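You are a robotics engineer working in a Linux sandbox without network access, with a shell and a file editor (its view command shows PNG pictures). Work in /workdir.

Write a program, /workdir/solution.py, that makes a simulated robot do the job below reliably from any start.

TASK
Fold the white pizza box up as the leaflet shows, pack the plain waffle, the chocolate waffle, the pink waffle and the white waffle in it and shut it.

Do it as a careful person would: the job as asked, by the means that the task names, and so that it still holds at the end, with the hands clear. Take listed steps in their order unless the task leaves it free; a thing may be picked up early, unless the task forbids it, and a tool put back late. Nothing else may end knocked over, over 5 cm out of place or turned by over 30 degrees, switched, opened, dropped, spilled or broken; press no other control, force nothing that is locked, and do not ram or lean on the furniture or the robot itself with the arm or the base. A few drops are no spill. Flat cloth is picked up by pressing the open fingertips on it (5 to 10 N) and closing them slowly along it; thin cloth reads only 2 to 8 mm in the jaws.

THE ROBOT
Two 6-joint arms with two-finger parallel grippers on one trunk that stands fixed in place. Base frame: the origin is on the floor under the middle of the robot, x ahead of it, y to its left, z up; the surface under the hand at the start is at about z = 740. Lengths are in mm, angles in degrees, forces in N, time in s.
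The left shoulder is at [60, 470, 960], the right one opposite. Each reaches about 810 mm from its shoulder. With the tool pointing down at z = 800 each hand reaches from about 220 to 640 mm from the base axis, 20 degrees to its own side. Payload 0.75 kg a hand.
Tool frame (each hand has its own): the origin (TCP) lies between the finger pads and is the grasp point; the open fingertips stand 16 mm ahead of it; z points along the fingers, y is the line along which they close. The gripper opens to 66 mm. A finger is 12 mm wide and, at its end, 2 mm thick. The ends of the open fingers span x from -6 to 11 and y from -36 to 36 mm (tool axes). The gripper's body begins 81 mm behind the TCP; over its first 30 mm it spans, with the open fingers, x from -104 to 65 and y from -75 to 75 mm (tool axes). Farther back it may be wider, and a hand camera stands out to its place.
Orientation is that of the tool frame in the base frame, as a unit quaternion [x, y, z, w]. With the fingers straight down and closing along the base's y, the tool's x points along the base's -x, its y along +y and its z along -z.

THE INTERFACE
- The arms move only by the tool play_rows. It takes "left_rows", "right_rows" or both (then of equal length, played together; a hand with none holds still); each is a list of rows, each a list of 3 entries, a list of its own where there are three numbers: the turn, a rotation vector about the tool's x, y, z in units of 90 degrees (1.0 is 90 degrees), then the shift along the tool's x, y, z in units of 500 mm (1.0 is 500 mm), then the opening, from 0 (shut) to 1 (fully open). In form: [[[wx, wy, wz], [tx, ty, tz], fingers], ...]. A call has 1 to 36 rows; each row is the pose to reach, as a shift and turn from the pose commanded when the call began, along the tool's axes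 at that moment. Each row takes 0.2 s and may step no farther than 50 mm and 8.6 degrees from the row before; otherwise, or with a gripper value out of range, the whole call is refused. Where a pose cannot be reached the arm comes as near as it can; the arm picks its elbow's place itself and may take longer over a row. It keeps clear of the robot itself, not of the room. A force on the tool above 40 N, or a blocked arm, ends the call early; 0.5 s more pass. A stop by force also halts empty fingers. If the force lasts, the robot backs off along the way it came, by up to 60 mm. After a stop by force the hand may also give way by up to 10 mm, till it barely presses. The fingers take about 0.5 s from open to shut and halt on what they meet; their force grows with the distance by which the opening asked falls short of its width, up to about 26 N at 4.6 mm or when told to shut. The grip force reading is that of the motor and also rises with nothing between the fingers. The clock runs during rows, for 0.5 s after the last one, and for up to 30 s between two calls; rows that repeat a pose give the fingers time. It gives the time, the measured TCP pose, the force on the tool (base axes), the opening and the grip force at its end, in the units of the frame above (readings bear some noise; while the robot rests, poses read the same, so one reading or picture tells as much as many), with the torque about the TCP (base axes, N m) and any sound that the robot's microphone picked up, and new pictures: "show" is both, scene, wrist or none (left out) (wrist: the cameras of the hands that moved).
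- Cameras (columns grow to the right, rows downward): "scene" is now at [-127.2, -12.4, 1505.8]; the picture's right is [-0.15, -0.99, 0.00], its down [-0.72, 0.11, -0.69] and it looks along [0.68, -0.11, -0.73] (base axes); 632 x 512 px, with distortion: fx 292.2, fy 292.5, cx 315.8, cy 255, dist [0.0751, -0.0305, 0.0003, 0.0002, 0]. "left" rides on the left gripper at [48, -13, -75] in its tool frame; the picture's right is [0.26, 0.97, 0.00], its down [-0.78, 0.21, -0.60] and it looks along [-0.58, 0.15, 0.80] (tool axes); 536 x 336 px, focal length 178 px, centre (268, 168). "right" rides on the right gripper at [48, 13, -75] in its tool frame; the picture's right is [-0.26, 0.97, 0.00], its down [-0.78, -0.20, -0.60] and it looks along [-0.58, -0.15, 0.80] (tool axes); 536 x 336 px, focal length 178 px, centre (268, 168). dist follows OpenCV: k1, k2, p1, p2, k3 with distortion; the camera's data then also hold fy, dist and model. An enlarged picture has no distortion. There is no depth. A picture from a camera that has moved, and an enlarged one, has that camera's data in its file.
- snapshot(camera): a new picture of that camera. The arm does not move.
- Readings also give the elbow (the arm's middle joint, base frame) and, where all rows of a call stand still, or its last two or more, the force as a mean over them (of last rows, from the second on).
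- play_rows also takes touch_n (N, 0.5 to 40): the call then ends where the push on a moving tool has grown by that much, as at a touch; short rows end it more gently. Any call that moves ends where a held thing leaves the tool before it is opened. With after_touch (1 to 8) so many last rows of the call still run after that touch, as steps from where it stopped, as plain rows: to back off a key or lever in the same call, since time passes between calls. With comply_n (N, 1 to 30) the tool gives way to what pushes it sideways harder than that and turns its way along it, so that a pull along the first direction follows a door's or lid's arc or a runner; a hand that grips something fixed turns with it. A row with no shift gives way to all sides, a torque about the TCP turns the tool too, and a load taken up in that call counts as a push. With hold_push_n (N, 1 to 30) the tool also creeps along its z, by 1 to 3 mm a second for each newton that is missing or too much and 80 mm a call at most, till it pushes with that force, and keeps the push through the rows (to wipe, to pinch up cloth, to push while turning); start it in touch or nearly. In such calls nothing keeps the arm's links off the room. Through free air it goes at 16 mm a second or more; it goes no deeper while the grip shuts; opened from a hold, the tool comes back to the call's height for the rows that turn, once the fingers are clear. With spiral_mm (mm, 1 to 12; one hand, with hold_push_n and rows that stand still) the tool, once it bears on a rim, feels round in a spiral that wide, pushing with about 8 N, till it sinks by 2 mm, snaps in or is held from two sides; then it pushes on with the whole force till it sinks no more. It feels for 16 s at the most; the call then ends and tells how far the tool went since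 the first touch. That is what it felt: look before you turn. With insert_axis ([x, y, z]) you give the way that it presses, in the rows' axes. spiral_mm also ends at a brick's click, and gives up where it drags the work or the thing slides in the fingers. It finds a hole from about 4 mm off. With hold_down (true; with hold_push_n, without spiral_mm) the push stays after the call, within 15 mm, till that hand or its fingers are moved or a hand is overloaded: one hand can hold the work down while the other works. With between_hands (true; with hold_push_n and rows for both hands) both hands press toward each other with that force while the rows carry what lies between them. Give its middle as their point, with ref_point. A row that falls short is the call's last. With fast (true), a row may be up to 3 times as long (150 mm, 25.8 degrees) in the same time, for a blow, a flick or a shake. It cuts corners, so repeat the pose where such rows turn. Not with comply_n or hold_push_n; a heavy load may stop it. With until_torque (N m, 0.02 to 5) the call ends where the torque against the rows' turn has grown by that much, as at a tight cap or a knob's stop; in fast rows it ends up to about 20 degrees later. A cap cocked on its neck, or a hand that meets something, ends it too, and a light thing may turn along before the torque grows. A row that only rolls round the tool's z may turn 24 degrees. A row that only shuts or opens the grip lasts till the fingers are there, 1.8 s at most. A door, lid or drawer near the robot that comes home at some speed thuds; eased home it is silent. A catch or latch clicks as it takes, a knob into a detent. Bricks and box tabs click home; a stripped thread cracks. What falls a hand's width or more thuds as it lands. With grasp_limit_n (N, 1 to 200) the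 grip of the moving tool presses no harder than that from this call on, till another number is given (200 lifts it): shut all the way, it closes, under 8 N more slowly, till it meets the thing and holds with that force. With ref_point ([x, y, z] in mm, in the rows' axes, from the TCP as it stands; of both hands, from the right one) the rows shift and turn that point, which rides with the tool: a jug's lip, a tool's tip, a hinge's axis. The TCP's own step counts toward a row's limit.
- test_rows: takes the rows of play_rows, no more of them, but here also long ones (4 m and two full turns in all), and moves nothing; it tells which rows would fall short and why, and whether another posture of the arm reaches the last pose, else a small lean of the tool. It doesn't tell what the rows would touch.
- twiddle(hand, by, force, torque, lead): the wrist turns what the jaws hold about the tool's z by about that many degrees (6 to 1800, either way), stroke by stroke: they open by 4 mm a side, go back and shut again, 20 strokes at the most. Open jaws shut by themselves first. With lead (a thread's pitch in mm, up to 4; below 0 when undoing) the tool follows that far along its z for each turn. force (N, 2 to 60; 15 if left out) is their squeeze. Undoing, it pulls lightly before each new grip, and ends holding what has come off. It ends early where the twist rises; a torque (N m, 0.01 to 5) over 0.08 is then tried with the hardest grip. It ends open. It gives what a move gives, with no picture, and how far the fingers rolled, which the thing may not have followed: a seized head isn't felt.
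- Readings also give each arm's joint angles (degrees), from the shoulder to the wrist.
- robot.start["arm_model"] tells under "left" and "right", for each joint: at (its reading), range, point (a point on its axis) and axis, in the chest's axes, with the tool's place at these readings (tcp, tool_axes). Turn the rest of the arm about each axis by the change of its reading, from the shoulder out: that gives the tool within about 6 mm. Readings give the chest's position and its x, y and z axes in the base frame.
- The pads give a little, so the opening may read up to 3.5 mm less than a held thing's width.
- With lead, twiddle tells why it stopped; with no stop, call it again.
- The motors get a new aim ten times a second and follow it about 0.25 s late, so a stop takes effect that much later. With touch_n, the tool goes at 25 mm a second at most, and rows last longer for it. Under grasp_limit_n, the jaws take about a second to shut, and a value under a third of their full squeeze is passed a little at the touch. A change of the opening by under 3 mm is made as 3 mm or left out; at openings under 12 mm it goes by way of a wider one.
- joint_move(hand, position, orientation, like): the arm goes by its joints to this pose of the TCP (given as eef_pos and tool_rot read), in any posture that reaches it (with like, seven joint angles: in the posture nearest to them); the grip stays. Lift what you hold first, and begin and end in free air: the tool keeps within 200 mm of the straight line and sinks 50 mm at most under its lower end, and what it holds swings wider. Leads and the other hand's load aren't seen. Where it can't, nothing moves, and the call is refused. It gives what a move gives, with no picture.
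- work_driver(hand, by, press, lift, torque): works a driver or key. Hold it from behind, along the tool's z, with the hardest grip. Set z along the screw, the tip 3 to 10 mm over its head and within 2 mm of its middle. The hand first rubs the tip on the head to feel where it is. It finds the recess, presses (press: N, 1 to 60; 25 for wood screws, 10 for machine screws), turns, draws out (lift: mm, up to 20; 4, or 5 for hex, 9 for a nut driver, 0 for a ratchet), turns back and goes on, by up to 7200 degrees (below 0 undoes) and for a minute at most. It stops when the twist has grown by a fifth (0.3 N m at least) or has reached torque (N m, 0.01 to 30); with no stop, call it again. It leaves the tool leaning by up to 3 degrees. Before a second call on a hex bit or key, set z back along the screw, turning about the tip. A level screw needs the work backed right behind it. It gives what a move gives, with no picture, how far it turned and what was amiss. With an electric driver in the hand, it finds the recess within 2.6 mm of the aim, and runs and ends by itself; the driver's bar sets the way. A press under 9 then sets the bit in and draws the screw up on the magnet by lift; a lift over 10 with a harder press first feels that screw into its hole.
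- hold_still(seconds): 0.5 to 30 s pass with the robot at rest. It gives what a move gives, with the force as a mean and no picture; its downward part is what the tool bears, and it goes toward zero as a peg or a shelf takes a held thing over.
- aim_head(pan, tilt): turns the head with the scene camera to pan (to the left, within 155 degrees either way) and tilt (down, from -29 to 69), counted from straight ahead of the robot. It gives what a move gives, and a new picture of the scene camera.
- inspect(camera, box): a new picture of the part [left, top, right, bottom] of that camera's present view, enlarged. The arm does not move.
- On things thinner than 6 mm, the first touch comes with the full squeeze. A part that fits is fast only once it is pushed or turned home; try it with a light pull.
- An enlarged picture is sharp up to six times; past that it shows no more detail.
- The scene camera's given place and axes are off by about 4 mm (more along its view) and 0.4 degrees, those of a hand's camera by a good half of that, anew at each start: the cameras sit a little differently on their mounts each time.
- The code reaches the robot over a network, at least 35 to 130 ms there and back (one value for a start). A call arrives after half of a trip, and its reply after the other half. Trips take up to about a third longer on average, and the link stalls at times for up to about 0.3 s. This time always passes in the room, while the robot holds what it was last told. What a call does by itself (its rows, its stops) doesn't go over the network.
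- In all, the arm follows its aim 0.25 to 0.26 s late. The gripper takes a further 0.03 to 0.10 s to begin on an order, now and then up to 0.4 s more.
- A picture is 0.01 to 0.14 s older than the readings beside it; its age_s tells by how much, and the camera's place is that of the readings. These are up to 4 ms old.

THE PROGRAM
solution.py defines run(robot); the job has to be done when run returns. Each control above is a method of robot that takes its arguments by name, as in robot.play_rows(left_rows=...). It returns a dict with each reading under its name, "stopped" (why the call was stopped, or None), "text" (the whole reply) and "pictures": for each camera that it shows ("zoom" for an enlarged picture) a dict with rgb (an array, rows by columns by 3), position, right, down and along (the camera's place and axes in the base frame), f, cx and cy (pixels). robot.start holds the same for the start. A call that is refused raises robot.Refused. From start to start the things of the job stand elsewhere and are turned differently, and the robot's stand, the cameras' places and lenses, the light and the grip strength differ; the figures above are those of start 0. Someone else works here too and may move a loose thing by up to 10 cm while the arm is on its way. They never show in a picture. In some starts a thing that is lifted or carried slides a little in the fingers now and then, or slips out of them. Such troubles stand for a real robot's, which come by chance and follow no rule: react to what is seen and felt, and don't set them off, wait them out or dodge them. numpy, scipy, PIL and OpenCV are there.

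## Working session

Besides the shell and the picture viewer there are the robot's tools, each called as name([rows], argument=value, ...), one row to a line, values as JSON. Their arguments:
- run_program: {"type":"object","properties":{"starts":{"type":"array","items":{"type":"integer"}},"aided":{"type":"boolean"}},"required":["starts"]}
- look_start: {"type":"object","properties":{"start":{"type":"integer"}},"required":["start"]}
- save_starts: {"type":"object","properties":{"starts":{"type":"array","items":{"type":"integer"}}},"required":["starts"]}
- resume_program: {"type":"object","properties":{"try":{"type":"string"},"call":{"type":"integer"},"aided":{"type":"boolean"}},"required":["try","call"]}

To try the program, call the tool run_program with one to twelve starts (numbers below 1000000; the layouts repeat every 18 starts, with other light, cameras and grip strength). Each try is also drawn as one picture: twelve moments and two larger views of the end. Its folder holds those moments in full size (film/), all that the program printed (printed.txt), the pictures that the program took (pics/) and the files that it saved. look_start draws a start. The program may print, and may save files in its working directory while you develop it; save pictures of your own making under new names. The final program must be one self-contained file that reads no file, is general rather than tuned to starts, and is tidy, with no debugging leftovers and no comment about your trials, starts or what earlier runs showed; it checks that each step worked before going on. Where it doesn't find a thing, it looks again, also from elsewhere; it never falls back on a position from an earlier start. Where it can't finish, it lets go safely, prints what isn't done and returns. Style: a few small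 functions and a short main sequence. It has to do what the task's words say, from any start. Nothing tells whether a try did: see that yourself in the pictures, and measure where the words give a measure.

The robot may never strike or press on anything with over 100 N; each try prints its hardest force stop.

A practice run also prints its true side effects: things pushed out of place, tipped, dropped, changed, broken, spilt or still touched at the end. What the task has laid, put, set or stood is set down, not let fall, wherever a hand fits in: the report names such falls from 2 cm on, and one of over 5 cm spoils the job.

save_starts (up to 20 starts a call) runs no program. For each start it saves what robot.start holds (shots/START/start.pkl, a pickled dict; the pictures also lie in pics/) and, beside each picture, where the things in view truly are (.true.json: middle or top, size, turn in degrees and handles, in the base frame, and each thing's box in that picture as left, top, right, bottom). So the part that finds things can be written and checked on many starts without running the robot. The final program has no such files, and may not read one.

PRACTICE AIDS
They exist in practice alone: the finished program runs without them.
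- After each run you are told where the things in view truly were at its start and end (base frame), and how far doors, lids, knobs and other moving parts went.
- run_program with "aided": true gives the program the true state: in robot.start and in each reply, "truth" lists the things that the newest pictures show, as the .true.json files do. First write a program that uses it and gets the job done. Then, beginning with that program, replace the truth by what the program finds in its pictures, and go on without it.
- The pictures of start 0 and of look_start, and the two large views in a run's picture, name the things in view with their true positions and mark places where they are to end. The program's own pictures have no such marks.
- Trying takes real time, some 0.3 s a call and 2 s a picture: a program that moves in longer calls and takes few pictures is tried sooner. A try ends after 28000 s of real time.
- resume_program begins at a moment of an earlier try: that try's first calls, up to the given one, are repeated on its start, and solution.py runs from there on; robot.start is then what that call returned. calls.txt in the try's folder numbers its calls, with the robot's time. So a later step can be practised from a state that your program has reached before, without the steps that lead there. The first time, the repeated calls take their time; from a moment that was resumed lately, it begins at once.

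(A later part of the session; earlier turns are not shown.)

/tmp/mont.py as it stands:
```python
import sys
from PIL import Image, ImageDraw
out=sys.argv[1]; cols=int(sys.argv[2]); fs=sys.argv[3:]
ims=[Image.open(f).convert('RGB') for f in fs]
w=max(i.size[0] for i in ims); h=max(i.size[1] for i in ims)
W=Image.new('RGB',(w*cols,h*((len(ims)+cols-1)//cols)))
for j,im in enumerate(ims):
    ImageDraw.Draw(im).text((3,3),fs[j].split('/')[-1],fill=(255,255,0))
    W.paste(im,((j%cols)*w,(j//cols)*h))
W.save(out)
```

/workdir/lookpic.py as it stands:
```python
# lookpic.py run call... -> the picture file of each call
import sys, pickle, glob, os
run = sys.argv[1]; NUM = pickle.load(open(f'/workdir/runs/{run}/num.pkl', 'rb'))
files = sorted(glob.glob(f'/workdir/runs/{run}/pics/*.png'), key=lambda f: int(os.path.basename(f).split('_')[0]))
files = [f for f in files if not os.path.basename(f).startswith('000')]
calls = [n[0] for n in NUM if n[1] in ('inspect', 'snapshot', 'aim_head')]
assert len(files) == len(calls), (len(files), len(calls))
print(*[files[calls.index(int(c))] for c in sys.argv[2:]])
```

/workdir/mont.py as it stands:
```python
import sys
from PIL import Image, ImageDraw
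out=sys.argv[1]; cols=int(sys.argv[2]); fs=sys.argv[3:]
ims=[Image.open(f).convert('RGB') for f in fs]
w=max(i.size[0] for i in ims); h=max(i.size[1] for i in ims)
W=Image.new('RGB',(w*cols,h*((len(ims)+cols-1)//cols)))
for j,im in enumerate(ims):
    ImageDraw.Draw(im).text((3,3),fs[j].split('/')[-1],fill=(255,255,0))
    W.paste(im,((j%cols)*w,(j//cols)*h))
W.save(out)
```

```bash
cd /workdir; tail -42 runs/074_start119/trace.txt | cut -c1-200; echo ======; sed -n '/lock the front wall/,$p' runs/074_start121/trace.txt | cut -c1-190 | tail -120
```

```text
      #242 456s joint come_down<sweep L tip[257.8 308.8 873.2] F[1. 0. 3.] w32.1 
      #243 459s play_ come_down<sweep L tip[283.  260.1 756.2] F[ 1. -1.  2.] w0.0 
      #244 460s play_ come_down<sweep L tip[287.  258.7 749.1] F[-2.  2.  3.] w0.0 
      #245 461s play_ sweep<act L tip[286.7 263.3 748.9] F[ 4. -3. -4.] w0.0 
      #246 462s play_ carry<sweep L tip[302.5 274.8 750.2] F[ 3. -2. -3.] w0.0 
      #247 464s play_ carry<sweep L tip[326.1 275.9 754.2] F[-3.  2.  0.] w0.0 
      #248 465s play_ carry<sweep L tip[341.7 273.5 760.8] F[-7.  3.  1.] w0.0 
      #249 466s play_ carry<sweep L tip[353.8 265.5 765.8] F[-13.   9.   5.] w0.0 
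      #250 467s play_ carry<sweep L tip[367.7 252.3 770.7] F[-14.  13.   7.] w0.0 
      #251 468s play_ carry<sweep L tip[377.9 250.2 769.8] F[-15.  23.  11.] w0.0 
      #252 472s play_ carry<sweep L tip[329.9 264.9 770.3] F[12. 11. 28.] w0.0 
  TROUBLE Trouble the card has jammed @ act>sweep>carry
      #253 473s play_ let_go<let_go L tip[330.1 264.6 770.3] F[ 2. -3. -6.] w0.0 
      #254 474s play_ let_go<let_go L tip[325.  263.1 796. ] F[  9. -11. -18.] w0.0 
      #255 478s play_ rise<let_go L tip[296.4 285.2 885.9] F[-4.  3. -0.] w0.0 
   STOP #255 ['rise', 'let_go'] stopped in row 14 (left hand): the force on the tool passed its limit at 40 N (the readings are from after the
      #256 478s play_ let_go<let_go R tip[381.  128.9 761.9] F[2. 2. 1.] w0.0 
      #257 480s play_ let_go<let_go R tip[384.7 105.1 777. ] F[ 7.  8. -4.] w0.0 
      #258 483s play_ rise<let_go R tip[365.1  54.1 887.4] F[ 6.  6. -2.] w0.0 
      #259 484s joint park<let_go L tip[288.5 399.1 990.3] F[ 0. -1. -4.] w0.0 
      #260 486s joint park<let_go R tip[ 292.8 -397.2  996.3] F[4. 1. 1.] w0.0 
      #261 486s inspe sighting<sighting 
  LOOK #261 0.11 [433.4 139.5 178.6] rs=85 rfe=24 rbe=3 ls=85 lfe=91 lbe=74 | off 
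      #262 486s inspe sighting<sighting 
  LOOK #262 0.14 [428.9 128.  180. ] rs=84 rfe=10 ls=77 lfe=86 lbe=74 | off 
      #263 489s aim_h look<achieve 
      #264 489s inspe sighting<sighting 
  LOOK #264 wide 0.24 [348.3 114.8 181.8] rs=85 rfe=-43 rbe=-5 ls=94 lfe=87 lbe=74 | off 
      #265 489s inspe sighting<sighting 
  LOOK #265 0.20 [347.7 126.1 181.8] rs=84 rfe=-51 rbe=-5 ls=95 lfe=90 lbe=71 | off 
      #266 499s aim_h look<achieve 
      #267 499s inspe sighting<sighting 
  LOOK #267 wide 0.23 [346.  125.1 181.8] rs=85 rfe=-48 rbe=-5 ls=96 lfe=85 lbe=76 | off 
      #268 499s inspe sighting<sighting 
  LOOK #268 0.22 [346.2 127.4 180.2] rs=86 rfe=-2 rbe=-2 ls=95 lfe=87 lbe=71 | off 
      #269 510s aim_h look<achieve 
      #270 510s inspe sighting<sighting 
  LOOK #270 wide 0.24 [350.4 123.8 181.9] rs=83 rfe=-40 rbe=-4 ls=76 lfe=87 lbe=83 | off 
      #271 510s inspe sighting<sighting 
  LOOK #271 0.18 [349.7 127.7 181.9] rs=84 rfe=-33 rbe=-5 ls=62 lfe=87 lbe=83 | off 
  TROUBLE Trouble the box cannot be made out @ fold_tray>fold_in>achieve>achieve>look
END t=510 calls=271 retries=['get right side off x2', 'get left side off x2']
======
    cost act w 58 ['left', '.', '.']
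    cost roll_over act 12 ['.']
      #336 633s joint come_down<roll_over R tip[396.5  20.  871. ] F[-4. -5.  0.] w0.0 
      #337 636s play_ come_down<roll_over R tip[420.4  77.1 753. ] F[-5. -6.  2.] w0.0 
      #338 637s play_ come_down<roll_over R tip[419.9  77.3 747.4] F[-6. -7.  4.] w0.0 
      #339 638s play_ press<roll_over R tip[419.9  77.3 747. ] F[ 1.  0. 12.] w0.0 
      #340 640s play_ press<roll_over R tip[420.   77.2 746.8] F[-0.  2. 19.] w0.0 
      #341 640s play_ press<roll_over R tip[420.   77.2 746.8] F[ 2.  4. 22.] w0.0 
      #342 642s joint come_down<roll_over L tip[378.7 341.1 866.4] F[-4.  1.  2.] w65.2 
      #343 645s play_ come_down<roll_over L tip[432.3 308.4 751.8] F[-3.  1.  3.] w0.0 
      #344 646s play_ come_down<roll_over L tip[429.5 308.1 744. ] F[-2.  1.  3.] w0.0 
      #345 648s play_ carry<roll_over L tip[432.5 300.2 750.6] F[ 0.  6. -3.] w0.0 
      #346 649s play_ carry<roll_over L tip[436.3 284.8 772. ] F[-4.  8. -1.] w0.0 
      #347 650s play_ carry<roll_over L tip[436.8 259.6 791.6] F[-0.  6. -3.] w0.0 
      #348 651s play_ carry<roll_over L tip[435.2 233.9 806.9] F[-0.  3. -2.] w0.0 
      #349 652s play_ carry<roll_over L tip[433.7 213.1 811.2] F[-4.  4.  2.] w0.0 
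      #350 654s play_ carry<roll_over L tip[434.3 202.1 808.9] F[-0.  1.  7.] w16.3 
      #351 655s play_ carry<roll_over L tip[431.  221.8 793.8] F[ 0. -0.  5.] w65.9 
      #352 656s play_ carry<roll_over L tip[431.6 215.  787.8] F[0. 1. 4.] w59.1 
      #353 658s play_ carry<roll_over L tip[438.  205.8 793.5] F[-2.  2. -4.] w43.3 
      #354 659s play_ carry<roll_over L tip[439.2 200.8 793.2] F[-5.  9.  2.] w39.9 
      #355 660s play_ carry<roll_over L tip[443.  191.1 790.8] F[-2.  4.  4.] w40.3 
      #356 661s play_ carry<roll_over L tip[443.5 187.2 786.2] F[-4.  8. 17.] w37.4 
      #357 662s play_ carry<roll_over L tip[444.2 185.7 788.6] F[-8. 13. 26.] w33.8 
      #358 664s play_ carry<roll_over L tip[445.1 182.7 789.8] F[ 3. -1.  4.] w30.6 
   STOP #358 ['carry', 'roll_over'] stopped in row 3 (left hand): the force on the tool passed its limit at 40 N (the readings are from after the 
      #359 672s play_ carry<roll_over L tip[427.8 285.3 761.3] F[ 1. -1.  2.] w0.0 
      #360 673s play_ carry<roll_over L tip[427.1 304.4 742.2] F[ 5. -3. -1.] w0.0 
  TROUBLE Trouble stopped in row 3 (left hand): the force on the tool passed its limit at 40 N (the readings are from after the stop); the @ act>roll_over>carry>play>check
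      #361 674s play_ let_go<let_go L tip[426.8 304.6 742.2] F[2. 1. 2.] w0.0 
      #362 675s play_ let_go<let_go L tip[420.  322.8 762.7] F[ 3. -2. -5.] w0.0 
      #363 678s play_ rise<let_go L tip[376.9 352.2 873.6] F[ 4.  0. -2.] w0.0 
      #364 679s play_ let_go<let_go R tip[420.9  76.1 747.4] F[1. 0. 1.] w0.0 
      #365 680s play_ let_go<let_go R tip[415.6  58.7 768.7] F[ 6.  7. -4.] w0.0 
      #366 684s play_ rise<let_go R tip[395.2  10.4 879.4] F[ 4.  7. -2.] w0.0 
      #367 685s joint park<let_go L tip[292.7 399.2 996.1] F[ 4. -1.  1.] w0.0 
      #368 688s joint park<let_go R tip[ 292.8 -397.9  996.1] F[3. 1. 1.] w0.0 
      #369 688s inspe sighting<sighting 
  LOOK #369 0.85 [415.3 115.9 182.3] front=54 ledge=10 liner=47 rs=88 rfe=90 rbe=91 ls=89 lfe=88 lbe=87 | off 
STAGE 1_1 call 369 t=688 lock the front wall
    cost act w 57 ['left', '.', '.']
    cost roll_over act 12 ['.']
      #370 696s joint come_down<roll_over R tip[394.2  18.2 908. ] F[-4. -5.  1.] w0.0 
      #371 699s play_ come_down<roll_over R tip[416.9  76.  754.3] F[-3. -6.  2.] w0.0 
      #372 700s play_ come_down<roll_over R tip[417.6  77.2 747.5] F[-3. -4.  4.] w0.0 
      #373 701s play_ press<roll_over R tip[417.5  77.2 747. ] F[ 0.  0. 13.] w0.0 
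      #374 703s play_ press<roll_over R tip[417.6  76.9 746.5] F[ 2.  3. 19.] w0.0 
      #375 704s play_ press<roll_over R tip[417.6  76.9 746.5] F[ 4.  6. 20.] w0.0 
      #376 705s joint come_down<roll_over L tip[376.5 339.6 901.4] F[-3. -1.  1.] w0.0 
      #377 708s play_ come_down<roll_over L tip[428.  305.9 753.1] F[-3.  0.  3.] w0.0 
      #378 710s play_ come_down<roll_over L tip[429.9 305.6 745.1] F[-2. -0.  3.] w0.0 
      #379 711s play_ carry<roll_over L tip[430.9 289.5 754. ] F[ 4. -1. -5.] w0.0 
      #380 712s play_ carry<roll_over L tip[429.7 276.5 771.6] F[ 0.  0. -4.] w0.0 
      #381 713s play_ carry<roll_over L tip[431.2 255.8 790.5] F[ 0. -0. -3.] w0.0 
      #382 714s play_ carry<roll_over L tip[431.7 235.9 803.9] F[ 1. -0. -4.] w0.0 
      #383 716s play_ carry<roll_over L tip[433.  217.1 809.6] F[-3.  2. -1.] w0.0 
      #384 717s play_ carry<roll_over L tip[433.2 206.2 807.1] F[2. 0. 5.] w16.1 
      #385 718s play_ carry<roll_over L tip[429.9 220.9 794.3] F[ 0. -1.  5.] w65.9 
      #386 719s play_ carry<roll_over L tip[430.5 213.4 788. ] F[-0. -0.  3.] w60.0 
      #387 720s play_ carry<roll_over L tip[435.9 202.4 796. ] F[-1.  1. -3.] w44.3 
      #388 722s play_ carry<roll_over L tip[436.5 193.4 795.6] F[-1.  2. -1.] w41.6 
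      #389 723s play_ carry<roll_over L tip[437.1 188.2 788.1] F[ 2. -1. -0.] w41.4 
      #390 724s play_ carry<roll_over L tip[437.  186.1 780.8] F[-3.  2.  5.] w38.8 
      #391 726s play_ carry<roll_over L tip[433.5 183.5 775. ] F[-4.  2.  5.] w32.9 
      #392 727s play_ carry<roll_over L tip[433.1 184.  767.3] F[-2.  1.  5.] w30.2 
      #393 729s play_ carry<roll_over L tip[433.2 186.1 761.3] F[-1.  1.  3.] w23.8 
   STOP #393 ['carry', 'roll_over'] stopped in row 3 (left hand): the held thing left the tool; the commanded pose is now the measured one
      #394 730s play_ regain<carry L tip[431.7 186.1 757.7] F[0. 1. 6.] w23.4 R tip[417.1  76.6 746.7] F[ 7. 11. 21.] w0.0 
      #395 731s play_ carry<roll_over L tip[432.  186.1 757.3] F[-7.  4. 16.] w22.2 
      #396 733s play_ carry<roll_over L tip[432.1 186.  757.2] F[-6.  3. 21.] w22.2 
      #397 735s play_ roll_over<act L tip[432.  187.8 757.6] F[ 2. -3.  4.] w18.4 
      #398 737s play_ regain<roll_over L tip[432.1 189.9 757.3] F[-8.  5. 10.] w12.5 R tip[417.3  75.9 746.6] F[ 4.  7. 21.] w0.0 
      #399 738s play_ regain<roll_over L tip[431.5 192.  753.7] F[ 1. -2. -0.] w8.2 R tip[416.8  75.4 746.7] F[ 2.  3. 23.] w0.0 
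      #400 742s play_ rise<roll_over R tip[396.3  25.6 889.9] F[ 6.  7. -1.] w0.0 
      #401 744s joint click_tabs<act R tip[366.9 -47.3 918.6] F[ 6.  6. -2.] w0.0 
      #402 745s joint come_down<click_tabs R tip[312.1 129.1 909.8] F[-2. -7.  1.] w0.0 
      #403 748s play_ come_down<click_tabs R tip[326.8 189.1 815.1] F[-1.  0.  1.] w0.0 
      #404 749s play_ come_down<click_tabs R tip[325.9 188.7 805.1] F[-0. -3.  3.] w0.0 
      #405 751s play_ click_tabs<act R tip[327.2 187.9 802.4] F[-0.  1.  2.] w0.0 
      #406 752s play_ click_tabs<act R tip[328.  188.8 798.9] F[ -3. -10.   3.] w0.0 
      #407 753s play_ click_tabs<act R tip[327.4 189.8 797.2] F[ 1.  3. 10.] w0.0 
      #408 754s play_ click_tabs<act R tip[327.4 189.2 796.5] F[ 3.  9. 14.] w0.0 
      #409 756s play_ click_tabs<act L tip[432.7 192.6 755.2] F[ 2. -2. -2.] w11.2 
      #410 757s play_ click_tabs<act L tip[432.7 192.5 755.2] F[ 3. -3.  0.] w8.2 
   TEXT #410 ['click_tabs', 'act'] heard: click, click
      #411 759s play_ click_tabs<act R tip[327.1 186.5 796.5] F[ 4.  9. -9.] w0.0 
      #412 761s play_ rise<click_tabs R tip[323.8 178.7 797.5] F[ -4. -11.   1.] w0.0 
   STOP #412 ['rise', 'click_tabs'] stopped in row 7 (right hand): the force on the tool passed its limit at 40 N (the readings are from after the
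  TROUBLE Trouble stopped in row 7 (right hand): the force on the tool passed its limit at 40 N (the readings are from after the stop); th @ act>click_tabs>rise>move>play>check
      #413 761s play_ let_go<let_go L tip[428.6 185.5 756. ] F[-0. -0.  2.] w8.4 
      #414 762s play_ let_go<let_go L tip[429.4 186.5 755.1] F[ 2. -3.  0.] w22.2 
      #415 764s play_ let_go<let_go L tip[429.7 187.  755.1] F[ 0. -0. -0.] w65.9 
      #416 765s play_ let_go<let_go L tip[429.3 186.5 784. ] F[ 0. -1. -4.] w65.9 
      #417 768s play_ rise<let_go L tip[395.7 230.2 893.9] F[ 5. -4. -1.] w65.9 
      #418 769s play_ let_go<let_go R tip[324.5 180.  798.4] F[-2. -6.  1.] w0.0 
      #419 770s play_ let_go<let_go R tip[314.2 165.  814.6] F[ 3. 12. -3.] w0.0 
      #420 773s play_ rise<let_go R tip[300.  112.5 925.7] F[ 4.  9. -2.] w0.0 
      #421 775s joint park<let_go L tip[292.7 398.1 996. ] F[ 4. -2. -0.] w65.9 
      #422 777s joint park<let_go R tip[ 292.2 -398.4  997. ] F[3. 1. 2.] w0.0 
      #423 777s inspe sighting<sighting 
  LOOK #423 0.11 [400.  104.6 179.7] ledge=10 liner=26 rs=140 rfe=90 rbe=91 ls=101 lfe=85 lbe=81 | off 
      #424 777s inspe sighting<sighting 
  LOOK #424 0.18 [400.2 101.7 180. ] rs=133 rfe=90 rbe=91 ls=116 lfe=85 lbe=81 | off 
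      #425 783s aim_h look<achieve 
      #426 783s inspe sighting<sighting 
  LOOK #426 wide 0.16 [326.7  43.6 209.7] front=3 ledge=10 liner=17 rs=91 rfe=87 rbe=91 ls=100 lfe=88 lbe=87 | off 
      #427 783s inspe sighting<sighting 
  LOOK #427 0.13 [326.3  42.7 210.4] liner=13 rs=76 rfe=81 rbe=92 ls=112 lfe=88 lbe=87 | off 
      #428 801s aim_h look<achieve 
      #429 801s inspe sighting<sighting 
  LOOK #429 wide 0.16 [332.3  50.5 208.2] front=5 liner=8 rs=82 rfe=80 rbe=91 ls=104 lfe=76 lbe=87 | off 
      #430 801s inspe sighting<sighting 
  LOOK #430 0.11 [324.3  45.1 210.4] front=12 ledge=10 liner=18 rs=67 rfe=80 rbe=91 ls=110 lfe=76 lbe=87 | off 
      #431 820s aim_h look<achieve 
      #432 820s inspe sighting<sighting 
  LOOK #432 wide 0.13 [331.8  45.  207.6] liner=10 rs=88 rfe=90 rbe=91 ls=80 lfe=76 lbe=87 | off 
      #433 820s inspe sighting<sighting 
  LOOK #433 0.15 [321.8  36.1 211.8] front=6 rs=83 rfe=90 rbe=91 ls=68 lfe=70 lbe=87 | off 
  TROUBLE Trouble the box cannot be made out @ fold_tray>lock_front>achieve>achieve>look
END t=820 calls=433 retries=['get right side off x2', 'get left side off x2', 'fold right front ear x2', 'lock front wall x2']
```

View /workdir/runs/074_start119/film.png

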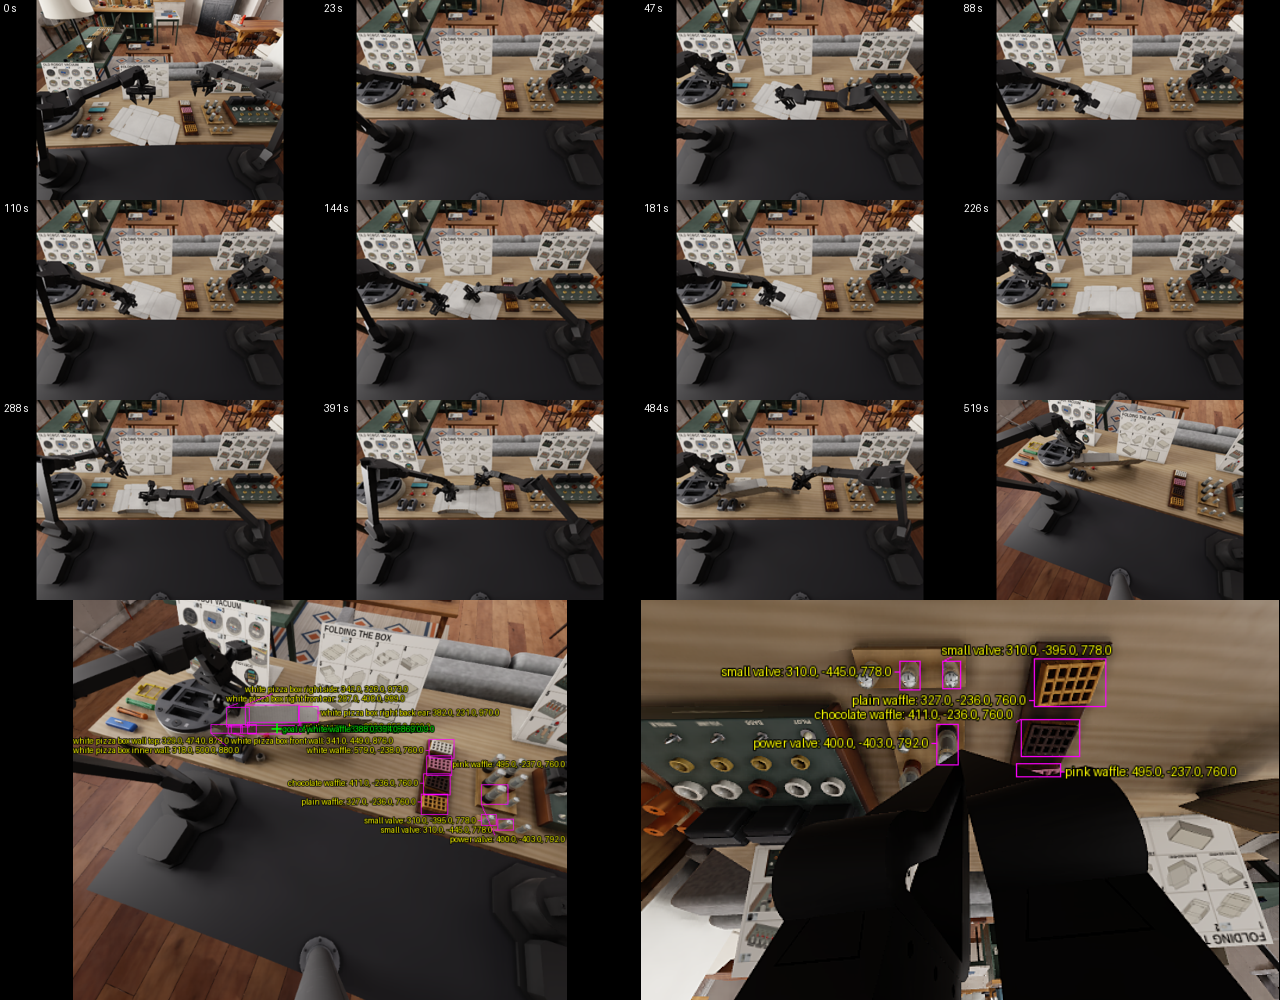

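View /workdir/runs/074_start121/film.png

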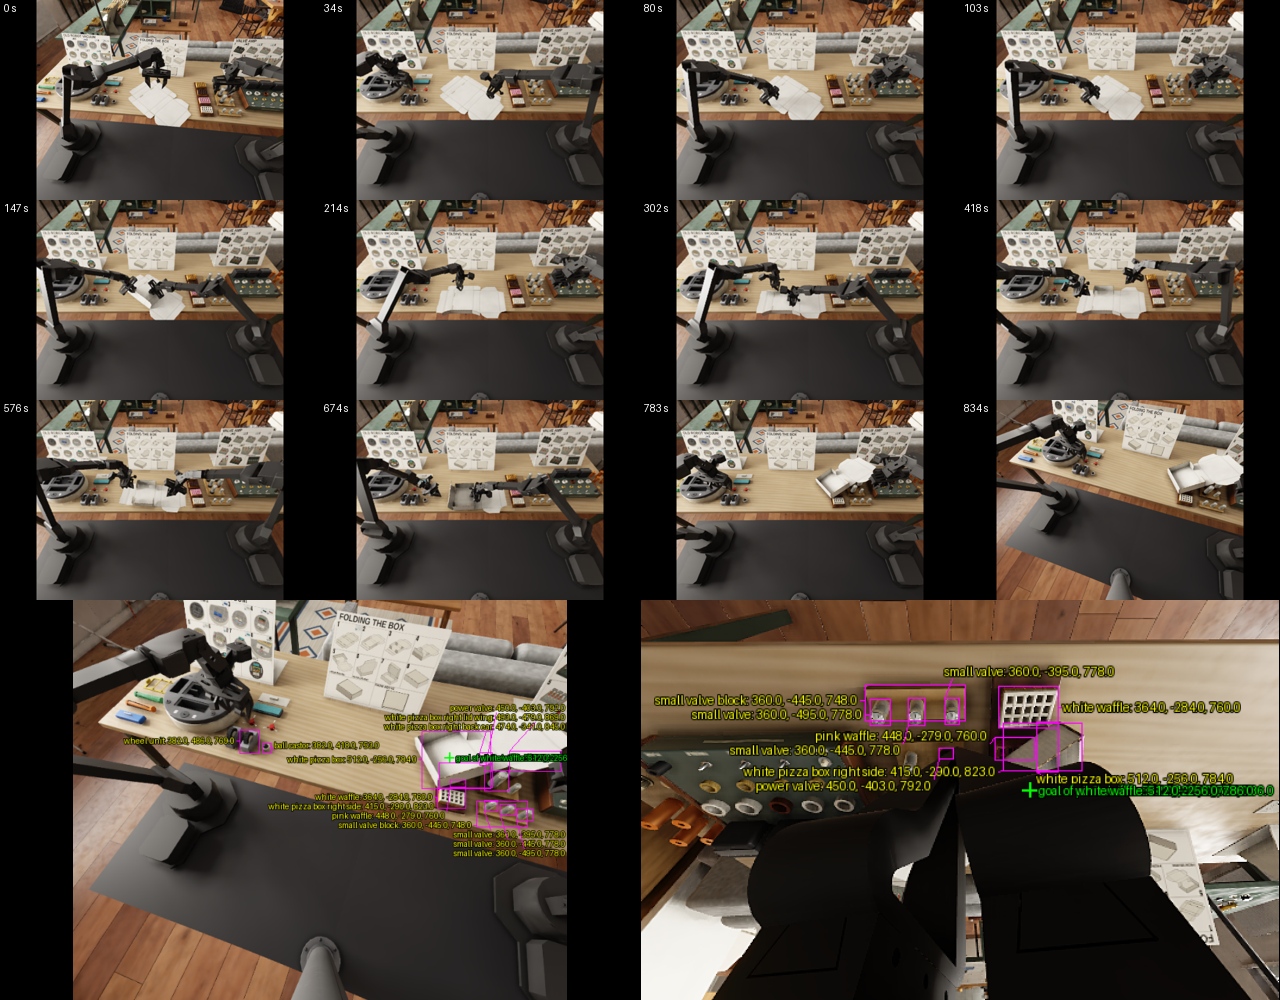

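```bash
cd /workdir; cat src/05_*.py; sed -n 20,70p src/03_*.py
```

```text
# ---------------------------------------------------------------- the box as hinged panels

def mirrored(half):
    return half + [(-x, y) for x, y in half[::-1]]


# name: the panel it hangs on, a point of the crease, the way out from the crease, and the corners on the flat blank
PANELS = {
    "floor": (None, (0, 79), (0, -1), mirrored([(106.5, -79), (106.5, 79)])),
    "front": ("floor", (0, -79), (0, -1), mirrored([(108, -129), (108, -79)])),
    "ledge": ("front", (0, -129), (0, -1), mirrored([(104, -135.5), (104, -129)])),
    "liner": ("ledge", (0, -135.5), (0, -1), mirrored([(101.5, -183.5), (104, -135.5)])),
    "back": ("floor", (0, 79), (0, 1), mirrored([(107, 79), (107, 129.3)])),
    "lid": ("back", (0, 129.3), (0, 1), mirrored([(102.4, 129.3), (102.4, 277.2)])),
    "flap": ("lid", (0, 277.2), (0, 1), mirrored([(97.5, 277.2), (86, 317.8)])),
}
for hand, s in (("right ", 1), ("left ", -1)):
    for name, parent, crease, outward, corners in (
            ("side", "floor", (106.5, 0), (1, 0), [(106.5, -75.7), (157, -75.7), (157, 75.7), (106.5, 75.7)]),
            ("front ear", hand + "side", (125, -75.7), (0, -1),
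             [(110, -75.7), (110, -135.4), (145, -135.4), (155, -115.4), (155, -75.7)]),
            ("back ear", hand + "side", (125, 75.7), (0, 1), [(110, 75.7), (155, 75.7), (155, 113), (145, 133), (110, 133)]),
            ("wing", "lid", (102.4, 218), (1, 0),
             [(102.4, 136), (110, 137), (120, 143), (132, 158), (144.5, 182), (144.5, 254), (102.4, 270)])):
        PANELS[hand + name] = (parent, (s * crease[0], crease[1]), (s * outward[0], outward[1]),
                               [(s * x, y) for x, y in corners[::s]])
LOCKED = {"front": 90, "ledge": 80, "liner": 100, "left side": 89, "right side": 89, "left front ear": 88, "right front ear": 88}
LOOSE = [{"front": front, "ledge": ledge, "liner": liner} for front in range(0, 70, 4) for ledge, liner in
         [(0, 0), (0, 10)] + [(10, liner) for liner in range(10, 76, 8)] + [(30, 60), (30, 68), (50, 56), (46, 70)]]


class Box:
    """Where the box stands (x, y, yaw) and how far each panel is folded; the floor's fold is its tilt off the table."""

    def __init__(self, pose, **folds):
        self.pose = vec(*pose)
        self.folds = dict.fromkeys(PANELS, 0.0) | folds

    def frame(self, name="floor"):
        """The turn and shift that take a panel from the flat blank to where it is."""
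        if name is None:
            return turn(UP, self.pose[2]), vec(*self.pose[:2], TABLE)
        parent, crease, outward, _ = PANELS[name]
        (R, t), pivot = self.frame(parent), vec(*crease, CARD / 2)
        fold = turn((outward[1], -outward[0], 0), self.folds[name])
        return R @ fold, t + R @ (pivot - fold @ pivot)

    def point(self, points, name="floor"):
        R, t = self.frame(name)
        return np.asarray(points, float) @ R.T + t

    def way(self, direction, name="floor"):
        return self.frame(name)[0] @ direction

    def crease(self, name, along=0):
        """A point of a panel's crease, the way out along the unfolded panel, and the way that it folds."""
        parent, at, outward, _ = PANELS[name]
        out, up = self.way(vec(*outward, 0), parent), self.way(UP, parent)
        return self.point((*at, CARD / 2), parent) + along * np.cross(out, up), out, up

    def rims(self):
        return np.concatenate([self.point(RIMS[name][0][::3], name) for name in PANELS])

    def folded(self, **folds):
        return Box(self.pose, **self.folds | folds)

    def locked(self):
        return self.folds["ledge"] == LOCKED["ledge"]

    def on_lid(self):
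        """The box tipped back until its lid lies flat."""
        return self.folded(floor=self.folds["back"], lid=0)

    def for_work_on(self, name):
        """The box as it lies when it is pressed down beside a panel."""
        return self.on_lid() if PANELS[name][0] == "lid" else self.folded(floor=0)

    def rests(self):
        """The ways that the box may lie."""
        return [self.folded(floor=0)] + [self.on_lid()] * int(15 < self.folds["back"] < 60)

    def changed(self, names, by):
        """The box shifted and turned by the first three numbers, the named panels folded on by the others."""
        return Box(self.pose + by[:3], **self.folds | {name: self.folds[name] + d for name, d in zip(names, by[3:])})

    def pale(self, eye, rays):
        """Which rays from the eye end on a face of the card, not on a cut edge, in a slot or beside the box."""
        nearest, pale = np.full(len(rays), np.inf), np.zeros(len(rays), bool)
        for name, (normals, bounds, covered) in SOLIDS.items():
            R, t = self.frame(name)
            start, ways = R.T @ (eye - t), rays @ R
            rate = ways @ normals.T + 1e-12
            meet = (bounds - normals @ start) / rate
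            entry = np.where(rate < 0, meet, -np.inf)
            depth = entry.max(1)
            hit = (depth < np.where(rate > 0, meet, np.inf).min(1)) & (depth < nearest) & (depth > 0)
            x, y, _ = (start + depth[:, None] * ways).T
            slot = (name == "floor") & (np.abs(np.abs(x) - 59) < 18) & (np.abs(y + 72.35) < 2.35)
            nearest[hit], pale[hit] = depth[hit], (covered[entry.argmax(1)] & ~slot)[hit]
        return pale


def solid(name):
    """The planes that bound a panel, and which of them are covered with paper."""
    corners = np.array(PANELS[name][3], float)
    sides = np.roll(corners, -1, 0) - corners
    outward = unit(sides[:, ::-1] * (1, -1))
    joined = [any(cv2.pointPolygonTest(np.float32(other[3]), tuple(point), False) > 0 for other in PANELS.values())
              for point in corners + sides / 2 + outward]
    return (np.vstack([np.column_stack([outward, np.zeros(len(corners))]), UP, -UP]),
            np.r_[(outward * corners).sum(1), CARD, 0], np.array(joined + [True, True]))


def both_rims(name):
    """Points on the rims of both faces of a panel, and the directions along the rims."""
    parts = [rim(np.array(PANELS[name][3], float))] + [rim(slot, 3) for slot in SLOTS if name == "floor"]
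    points, along, _ = map(np.concatenate, zip(*parts))
    return np.vstack([points, points - CARD * UP]), np.vstack([along, along])


SOLIDS = {name: solid(name) for name in PANELS}
RIMS = {name: both_rims(name) for name in PANELS}


def outline(view, box, names=PANELS):
    """The rim points where pale card should end in the picture: panel by panel, and their pixels and ways out."""
    owner = np.concatenate([[name] * len(RIMS[name][0]) for name in names])
    flat = np.concatenate([RIMS[name][0] for name in names])
    points = np.concatenate([box.point(RIMS[name][0], name) for name in names])
    along = np.concatenate([RIMS[name][1] @ box.frame(name)[0].T for name in names])
    rays = points - view.place
    aside = np.cross(along, unit(rays))
    before, beyond = (box.pale(view.place, rays + step * unit(aside)) for step in (-0.4, 0.4))
    at, across = view.normals(points, along, np.where(before[:, None], aside, -aside))
    past_robot = view.place[0] + rays[:, 0] / rays[:, 2] * (PLATFORM[1] - view.place[2]) > PLATFORM[0] + 8
    keep = (before != beyond) & view.shows(at) & (np.linalg.norm(aside, axis=1) > 0.3) & past_robot
    return owner[keep], flat[keep], at[keep], across[keep]


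def contrast(view, at, across, span=1.5):
    fall = sample(view.paleness, at - span * across) - sample(view.paleness, at + span * across)
    return np.clip(fall / 0.2, 0, 1)


def placed_on(box, owner, flat):
    points = np.empty_like(flat)
    for name in set(owner):
        points[owner == name] = box.point(flat[owner == name], name)
    return points


def riders(name):
    """A panel and all that hang on it."""
    return [name] + [far for near, panel in PANELS.items() if panel[0] == name for far in riders(near)]


def scan_folds(view, box, guesses, inertia=0):
    """The guess at some folds, the first of them nearest the floor, under which their edges are best seen."""
    def support(guess):
        _, _, at, across = outline(view, box.folded(**guess), riders(next(iter(guess))))
        return (contrast(view, at, across) - 0.3).sum() - inertia * sum(abs(guess[name] - box.folds[name]) for name in guess)
    return max(guesses, key=support)


def scan_pose(view, box, names, shift, yaw):
    """The poses within these bounds at which the edges of these panels are best seen: the wider the bounds, the more."""
    owner, flat, at, across = outline(view, box, names)
    points = (placed_on(box, owner, flat) - (*box.pose[:2], 0))[::3]
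    shifts = np.array([(x, y, 0) for x, y in product(np.arange(-shift, shift + 1, 4.0), repeat=2)])
    turns = np.arange(-yaw, yaw + 0.1, 1.5)

    def support(by):
        moved = points @ turn(UP, by).T + (*box.pose[:2], 0) + shifts[:, None]
        return contrast(view, view.pixel(moved), across[::3] @ turn(UP, by)[:2, :2], 3.5).sum(1)
    changes, scores = np.vstack([shifts + by * UP for by in turns]), np.concatenate([support(by) for by in turns])
    for _ in range(1 + shift // 40):
        best = changes[scores.argmax()]
        scores[(np.abs(changes - best) < (14, 14, 10)).all(1)] = -1
        yield box.pose + best


def fit_box(view, box, names, reaches):
    """The box that best lies on the picture's edges if these panels may move, and the share of its edges seen there."""
    guess = box
    for reach in reaches:
        owner, flat, at, across = outline(view, box)
        found, ok = view.edges(at, across, reach, view.paleness)
        if ok.sum() < 20:
            return box, 0
        so_far = np.array([box.folds[name] - guess.folds[name] for name in names])

        def residuals(by):
            points = placed_on(box.changed(names, by), owner[ok], flat[ok])
            return np.r_[misses(view, points, found[ok], across[ok]), (by[3:] + so_far) / 6]
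        fit = least_squares(residuals, np.zeros(3 + len(names)), loss="soft_l1" if reach > 3 else "cauchy", f_scale=0.6,
                            max_nfev=8)
        box = box.changed(names, fit.x)
    return box, (np.abs(fit.fun[:ok.sum()]) < 1.2).sum() / len(at)


def recognised(view, box, guesses):
    """The box as the picture shows it, from a rough pose on, and the share of its edges that agree."""
    seen, _ = fit_box(view, box, (), (5, 3))
    if box.folds["floor"]:
        seen.folds |= scan_folds(view, seen, [{"floor": angle, "back": angle} for angle in range(16, 60, 2)])
    if guesses:
        seen.folds |= scan_folds(view, seen, guesses)
    settled = ["ledge", "lid", *(LOCKED if seen.locked() else ())]    # these change only with a guess
    bent = [name for name, (parent, *_) in PANELS.items()
            if name not in settled and (abs(seen.folds[name]) > 3 or seen.folds.get(parent, 0) > 20)]
    for name in bent:
        span = 30 if "ear" in name and seen.folds[name] < 30 else 15
        seen.folds |= scan_folds(view, seen, [{name: seen.folds[name] + by} for by in range(-span, span + 1, 3)], 0.15)
    return fit_box(view, seen, bent, (2.5, 2))


def best_of(*sightings):
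    return max(sightings, key=lambda seen: seen[1])


def sighting(rig, box, guesses, shift, yaw):
    """The best reading of a new picture, with the box within these bounds of its last pose."""
    view = rig.zoom(np.vstack([each.rims() for each in box.rests() + [box.folded(**guess) for guess in guesses]]), 12 + shift / 2)
    doubtful = riders(next(iter(guesses[0]))) if guesses and shift > 16 else ()
    steady = [name for name in PANELS if name not in doubtful]
    return best_of(*(recognised(view, Box(pose, **rest.folds), guesses)
                     for rest in box.rests() for pose in scan_pose(view, rest, steady, shift, yaw)))


def look(rig, box, guesses=()):
    """Brings the box up to date from a picture; the guesses are for panels that have just been moved."""
    park(rig)
    seen, share = sighting(rig, box, guesses, 16, 6)
    if share < 0.75:
        seen, share = best_of((seen, share), sighting(rig, seen, guesses, 8, 3))
    for viewpoint in VIEWPOINTS:
        if share < (0.5 if seen.folds["lid"] > 80 else 0.6):    # a shut box has many of its edges in shadow
            rig.face(*viewpoint)
            seen, share = best_of((seen, share), sighting(rig, sighting(rig, box, guesses, 140, 36)[0], guesses, 8, 3))
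    if share < 0.72 and seen.locked() and seen.folds["back"] < 80:    # the tabs may have left their slots
        loose, more = sighting(rig, seen, LOOSE, 16, 6)
        if more > max(0.77, share + 0.1):
            seen, share = loose, more
    if share < 0.5:
        raise Trouble("the box cannot be made out")
    box.pose, box.folds = seen.pose, seen.folds
    rig.ceiling = max(rest.rims()[:, 2].max() for rest in box.rests()) + 25


BLANK_RIM = [np.concatenate(part) for part in zip(rim(OUTLINE), *(rim(slot, 3) for slot in SLOTS))]


def placed(pose, points):
    """Box-frame points in the base frame, for a pose (x, y, yaw) of the box."""
    return np.asarray(points, float) @ turn(UP, pose[2]).T + vec(pose[0], pose[1], TABLE)


def rim_at(pose):
    R = turn(UP, pose[2]).T
    return placed(pose, BLANK_RIM[0]), BLANK_RIM[1] @ R, BLANK_RIM[2] @ R


def rough_blank(view):
    """The pose at which the blank's outline best matches a pale patch on the table."""
    cell = 3.0
    xs, ys = np.arange(-130, 1000, cell), np.arange(-560, 720, cell)
    blue = view.from_above(xs, ys, TABLE + CARD)[..., 2].astype(np.float32)
    middle = blue[(xs > 260) & (xs < 580)][:, (ys > -200) & (ys < 380)]
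    card = np.percentile(middle, 85)
    paleness = np.clip((blue / card - 0.72) / 0.2, 0, 1).astype(np.float32)
    best = (-1, None)
    for yaw in range(0, 360, 3):
        shape = np.zeros((240, 240), np.uint8)
        corners = OUTLINE @ turn(UP, yaw)[:2, :2].T / cell + 120
        cv2.fillPoly(shape, [np.round(corners[:, ::-1] * 16).astype(np.int32)], 1, shift=4)
        inside = (shape - cv2.erode(shape, np.ones((9, 9)))).astype(np.float32)
        outside = (cv2.dilate(shape, np.ones((9, 9))) - shape).astype(np.float32)
        score = cv2.matchTemplate(paleness, inside / inside.sum() - outside / outside.sum(), cv2.TM_CCORR)
        row, column = np.unravel_index(score.argmax(), score.shape)
        if score.max() > best[0]:
            best = (score.max(), vec(xs[row + 120], ys[column + 120], yaw))
    return best[1]


def fit_rim(view, pose, reaches):
    """The pose that lays the blank's outline on the picture's edges."""
    for reach in reaches:
        at, across = view.normals(*rim_at(pose))
        found, ok = view.edges(at, across, reach)
        if ok.any():
            pose = least_squares(lambda p: misses(view, placed(p, BLANK_RIM[0][ok]), found[ok], across[ok]), pose,
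                                 loss="cauchy", f_scale=max(0.5, reach / 5)).x
    return pose
```

```bash
cd /workdir; ls runs/074_start119/film; python3 lookpic.py 074_start119 261 264 267 270; python3 - <<'E'
from PIL import Image
import subprocess
f=subprocess.check_output('python3 lookpic.py 074_start119 264 270',shell=True,text=True).split()
print([Image.open(x).size for x in f])
E
python3 mont.py pics/m.png 2 $(python3 lookpic.py 074_start119 264 270)
for r in 070_start53 070_start55 068_start40; do echo == $r; n=$(grep -n "LOOK.* 0\.[0-3][0-9] " runs/$r/trace.txt | head -1 | cut -d: -f1); sed -n "$((n-26)),$((n))p" runs/$r/trace.txt | cut -c1-170; done
```

```text
00_0s.png
01_23s.png
02_47s.png
03_88s.png
04_110s.png
05_144s.png
06_181s.png
07_226s.png
08_288s.png
09_391s.png
10_484s.png
11_519s.png
/workdir/runs/074_start119/pics/302_zoom.png /workdir/runs/074_start119/pics/305_zoom.png /workdir/runs/074_start119/pics/308_zoom.png /workdir/runs/074_start119/pics/311_zoom.png
[(632, 511), (632, 511)]
== 070_start53
      #531 1000s play_ carry<sweep L tip[356.3 -95.1 747. ] F[-4.  8.  6.] w0.0 
      #532 1001s play_ carry<sweep L tip[356.3 -95.3 746.9] F[-4.  4.  7.] w0.0 
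      #533 1003s hold_ sweep<act 
      #534 1005s play_ sweep<act L tip[312.5 -94.  770.5] F[ 2. -5. -2.] w0.0 
      #535 1008s play_ rise<sweep L tip[299.3 -47.  929.6] F[ 4. -8. -0.] w0.0 
      #536 1012s play_ rise<sweep R tip[ 409.4 -120.7  930.3] F[ 6.  5. -2.] w0.0 
      #537 1014s joint park<look L tip[293.  398.  996.2] F[ 4. -2.  2.] w0.0 
      #538 1016s joint park<look R tip[ 291.1 -398.6  995.8] F[4. 1. 2.] w0.0 
      #539 1016s inspe sighting<sighting 
  LOOK #539 0.90 [433.5 122.1 179.9] floor=32 front=90 ledge=80 liner=100 back=32 flap=20 rs=89 rfe=88 rbe=92 rw=11 ls=89 lfe=88 lbe=88 lw=27 | off [-1.5 14.1 -0.1] 
STAGE 1_1 call 539 t=1016 fold the right wing
STAGE 2_0 call 539 t=1016 get the right wing off the table
    cost pinch_up act 6 ['right', 0, -5, 1]
      #540 1020s joint come_down<pinch_up R tip[ 289.1 -154.8  946.6] F[-3. -4. -1.] w0.0 
      #541 1024s play_ come_down<pinch_up R tip[310.6 -97.7 749.1] F[ 1. -0.  2.] w59.0 
      #542 1025s play_ come_down<pinch_up R tip[312.2 -94.7 743.4] F[-2. -3.  3.] w59.0 
      #543 1026s play_ press<pinch_up R tip[312.  -94.9 743.1] F[ 2.  5. 13.] w59.2 
      #544 1027s play_ press<pinch_up R tip[311.9 -94.9 743.1] F[ 3.  6. 21.] w59.6 
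      #545 1028s play_ press<pinch_up R tip[311.9 -95.  743.1] F[ 5.  7. 26.] w59.6 
      #546 1029s play_ pinch_up<act R tip[313.9 -95.9 742.9] F[-1.  6. 20.] w52.2 
      #547 1035s play_ pinch_up<act R tip[314.2 -95.9 742.8] F[-2.  4. 26.] w51.8 
      #548 1038s play_ pinch_up<act R tip[319.4 -98.8 756.8] F[-10.  -8.  19.] w38.2 
      #549 1041s play_ pinch_up<act R tip[311.3 -96.7 756.6] F[ 4.  6. -3.] w59.2 
      #550 1045s play_ rise<pinch_up R tip[ 294.2 -141.3  928.6] F[ 4.  5. -1.] w59.2 
      #551 1046s joint park<look R tip[ 293.  -397.8  995.5] F[4. 0. 0.] w59.2 
      #552 1046s inspe sighting<sighting TRUE rw=27 lid=-2 flap=22 rbe=89 back=30 rs=90 lw=30 lbe=87
  LOOK #552 0.00 [441.8 137.9 172.9] front=90 ledge=80 liner=100 back=32 flap=20 rs=89 rfe=88 rbe=92 rw=8 ls=89 lfe=88 lbe=76 lw=30 | off [-52.2 523.9  80.9] rw=-19 lbe=-
== 070_start55
      #443 812s play_ press<pinch_up L tip[310.9 155.9 741. ] F[ 2. -4. 16.] w59.7 
      #444 813s play_ press<pinch_up L tip[310.7 156.1 741. ] F[ 2. -4. 18.] w59.7 
      #445 814s play_ press<pinch_up L tip[310.7 156.2 741.1] F[ 2. -2. 26.] w60.1 
      #446 816s play_ pinch_up<act L tip[312.8 157.3 741.2] F[-3. -2. 21.] w51.5 
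      #447 821s play_ pinch_up<act L tip[313.  157.3 741.2] F[-1. -4. 25.] w51.1 
      #448 824s play_ pinch_up<act L tip[324.2 161.1 751.3] F[-2.  1.  6.] w19.9 
      #449 828s play_ pinch_up<act L tip[309.3 157.6 756.2] F[ 4. -5. -2.] w59.7 
      #450 830s play_ rise<pinch_up L tip[290.3 201.5 860.8] F[ 4. -4. -3.] w59.7 
      #451 832s joint park<look L tip[292.7 397.3 996. ] F[ 3. -2.  1.] w59.7 
      #452 832s inspe sighting<sighting 
  LOOK #452 0.83 [432.8 -58.1   0.2] front=90 ledge=80 liner=100 rs=89 rfe=88 rbe=88 ls=89 lfe=88 lbe=90 lw=13 | off [1.8 2.9 0.2] 
STAGE 1_1 call 452 t=832 get the left wing off the table
    cost pinch_up act 0 ['left', 0, 0, -1]
      #453 834s joint come_down<pinch_up L tip[284.2 216.9 864.2] F[-3.  4.  0.] w59.7 
      #454 837s play_ come_down<pinch_up L tip[310.  161.2 749.3] F[ 1. -1.  2.] w59.7 
      #455 839s play_ come_down<pinch_up L tip[310.4 160.6 742.1] F[-2.  3.  5.] w59.3 
      #456 840s play_ press<pinch_up L tip[310.7 160.7 742. ] F[ 1. -1. 18.] w59.3 
      #457 841s play_ press<pinch_up L tip[310.4 160.7 742. ] F[ 1. -1. 19.] w59.7 
      #458 842s play_ press<pinch_up L tip[310.4 160.7 742. ] F[ 2. -2. 27.] w59.7 
      #459 843s play_ pinch_up<act L tip[313.7 161.6 742. ] F[-8.  1. 20.] w49.9 
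      #460 849s play_ pinch_up<act L tip[314.  161.6 741.9] F[-8.  1. 21.] w49.1 
      #461 852s play_ pinch_up<act L tip[320.5 161.3 757.6] F[-7.  4. 16.] w37.4 
      #462 855s play_ pinch_up<act L tip[309.2 161.1 755.5] F[ 4. -4. -3.] w58.9 
      #463 858s play_ rise<pinch_up L tip[288.5 204.3 860.9] F[ 4. -4. -3.] w58.9 
      #464 859s joint park<look L tip[293.  398.6 995.6] F[ 4. -2.  0.] w58.9 
      #465 859s inspe sighting<sighting TRUE lw=27 lid=-3 lbe=88 back=-2 ls=90 rbe=88
  LOOK #465 0.00 [444.8 -54.1  -5.8] front=90 ledge=80 liner=100 rs=89 rfe=88 rbe=85 ls=89 lfe=88 lbe=90 lw=46 | off [ -65.2 -487.1  -97.8] lw=19
== 068_start40
      #521 1013s play_ carry<sweep L tip[352.4 -95.2 746.9] F[-1.  1.  7.] w0.0 
      #522 1014s play_ carry<sweep L tip[354.7 -98.3 746.8] F[-4.  8.  5.] w0.0 
      #523 1017s hold_ sweep<act 
      #524 1019s play_ sweep<act L tip[312.6 -95.5 773.5] F[ 3. -9. -3.] w0.0 
      #525 1022s play_ rise<sweep L tip[300.3 -49.2 937.7] F[ 2. -9.  0.] w0.0 
      #526 1026s play_ rise<sweep R tip[ 408.7 -123.8  941.2] F[ 7.  5. -2.] w0.0 
      #527 1028s joint park<look L tip[293.1 398.3 996.1] F[ 4. -2.  1.] w0.0 
      #528 1030s joint park<look R tip[ 291.7 -398.2  996.3] F[4. 1. 2.] w0.0 
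      #529 1030s inspe sighting<sighting 
  LOOK #529 0.89 [434.8 121.2 179.3] floor=33 front=91 ledge=80 liner=109 back=32 flap=24 rs=88 rfe=84 rbe=89 rw=14 ls=91 lfe=89 lbe=87 lw=37 | off [-0.2 14.2  0.3] 
STAGE 1_1 call 529 t=1030 fold the right wing
STAGE 2_0 call 529 t=1030 get the right wing off the table
    cost pinch_up act 5 ['right', 0, -5, 1]
      #530 1036s joint come_down<pinch_up R tip[ 287.8 -153.9  949.2] F[-2. -4. -2.] w0.0 
      #531 1040s play_ come_down<pinch_up R tip[310.4 -96.1 751.4] F[1. 1. 2.] w58.5 
      #532 1041s play_ come_down<pinch_up R tip[311.1 -97.3 742.7] F[1. 0. 6.] w58.5 
      #533 1043s play_ press<pinch_up R tip[311.2 -97.3 742.6] F[ 1.  2. 15.] w58.5 
      #534 1044s play_ press<pinch_up R tip[311.  -97.7 742.5] F[ 2.  4. 21.] w58.8 
      #535 1045s play_ press<pinch_up R tip[311.2 -97.7 742.5] F[ 3.  3. 30.] w58.8 
      #536 1046s play_ pinch_up<act R tip[314.1 -98.1 742.6] F[-6. -2. 24.] w51.8 
      #537 1052s play_ pinch_up<act R tip[314.2 -98.1 742.6] F[-4. -0. 28.] w51.5 
      #538 1055s play_ pinch_up<act R tip[ 320.3 -100.9  756.9] F[-8. -7. 18.] w37.2 
      #539 1058s play_ pinch_up<act R tip[310.8 -96.3 757.3] F[ 4.  5. -2.] w59.1 
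      #540 1062s play_ rise<pinch_up R tip[ 295.1 -141.4  930.6] F[ 3.  6. -1.] w59.1 
      #541 1063s joint park<look R tip[ 292.7 -398.9  996.5] F[ 4.  1. -0.] w59.1 
      #542 1063s inspe sighting<sighting TRUE rw=28 lid=-2 flap=31 rbe=86 back=31 rs=90 lw=26 lbe=87
  LOOK #542 0.09 [443.3 113.8 185. ] floor=31 front=99 ledge=80 liner=109 back=47 flap=17 rs=85 rfe=84 rbe=89 rw=37 ls=91 lfe=101 lbe=87 lw=20 | off [-50.7 499.8  91. ] r
```

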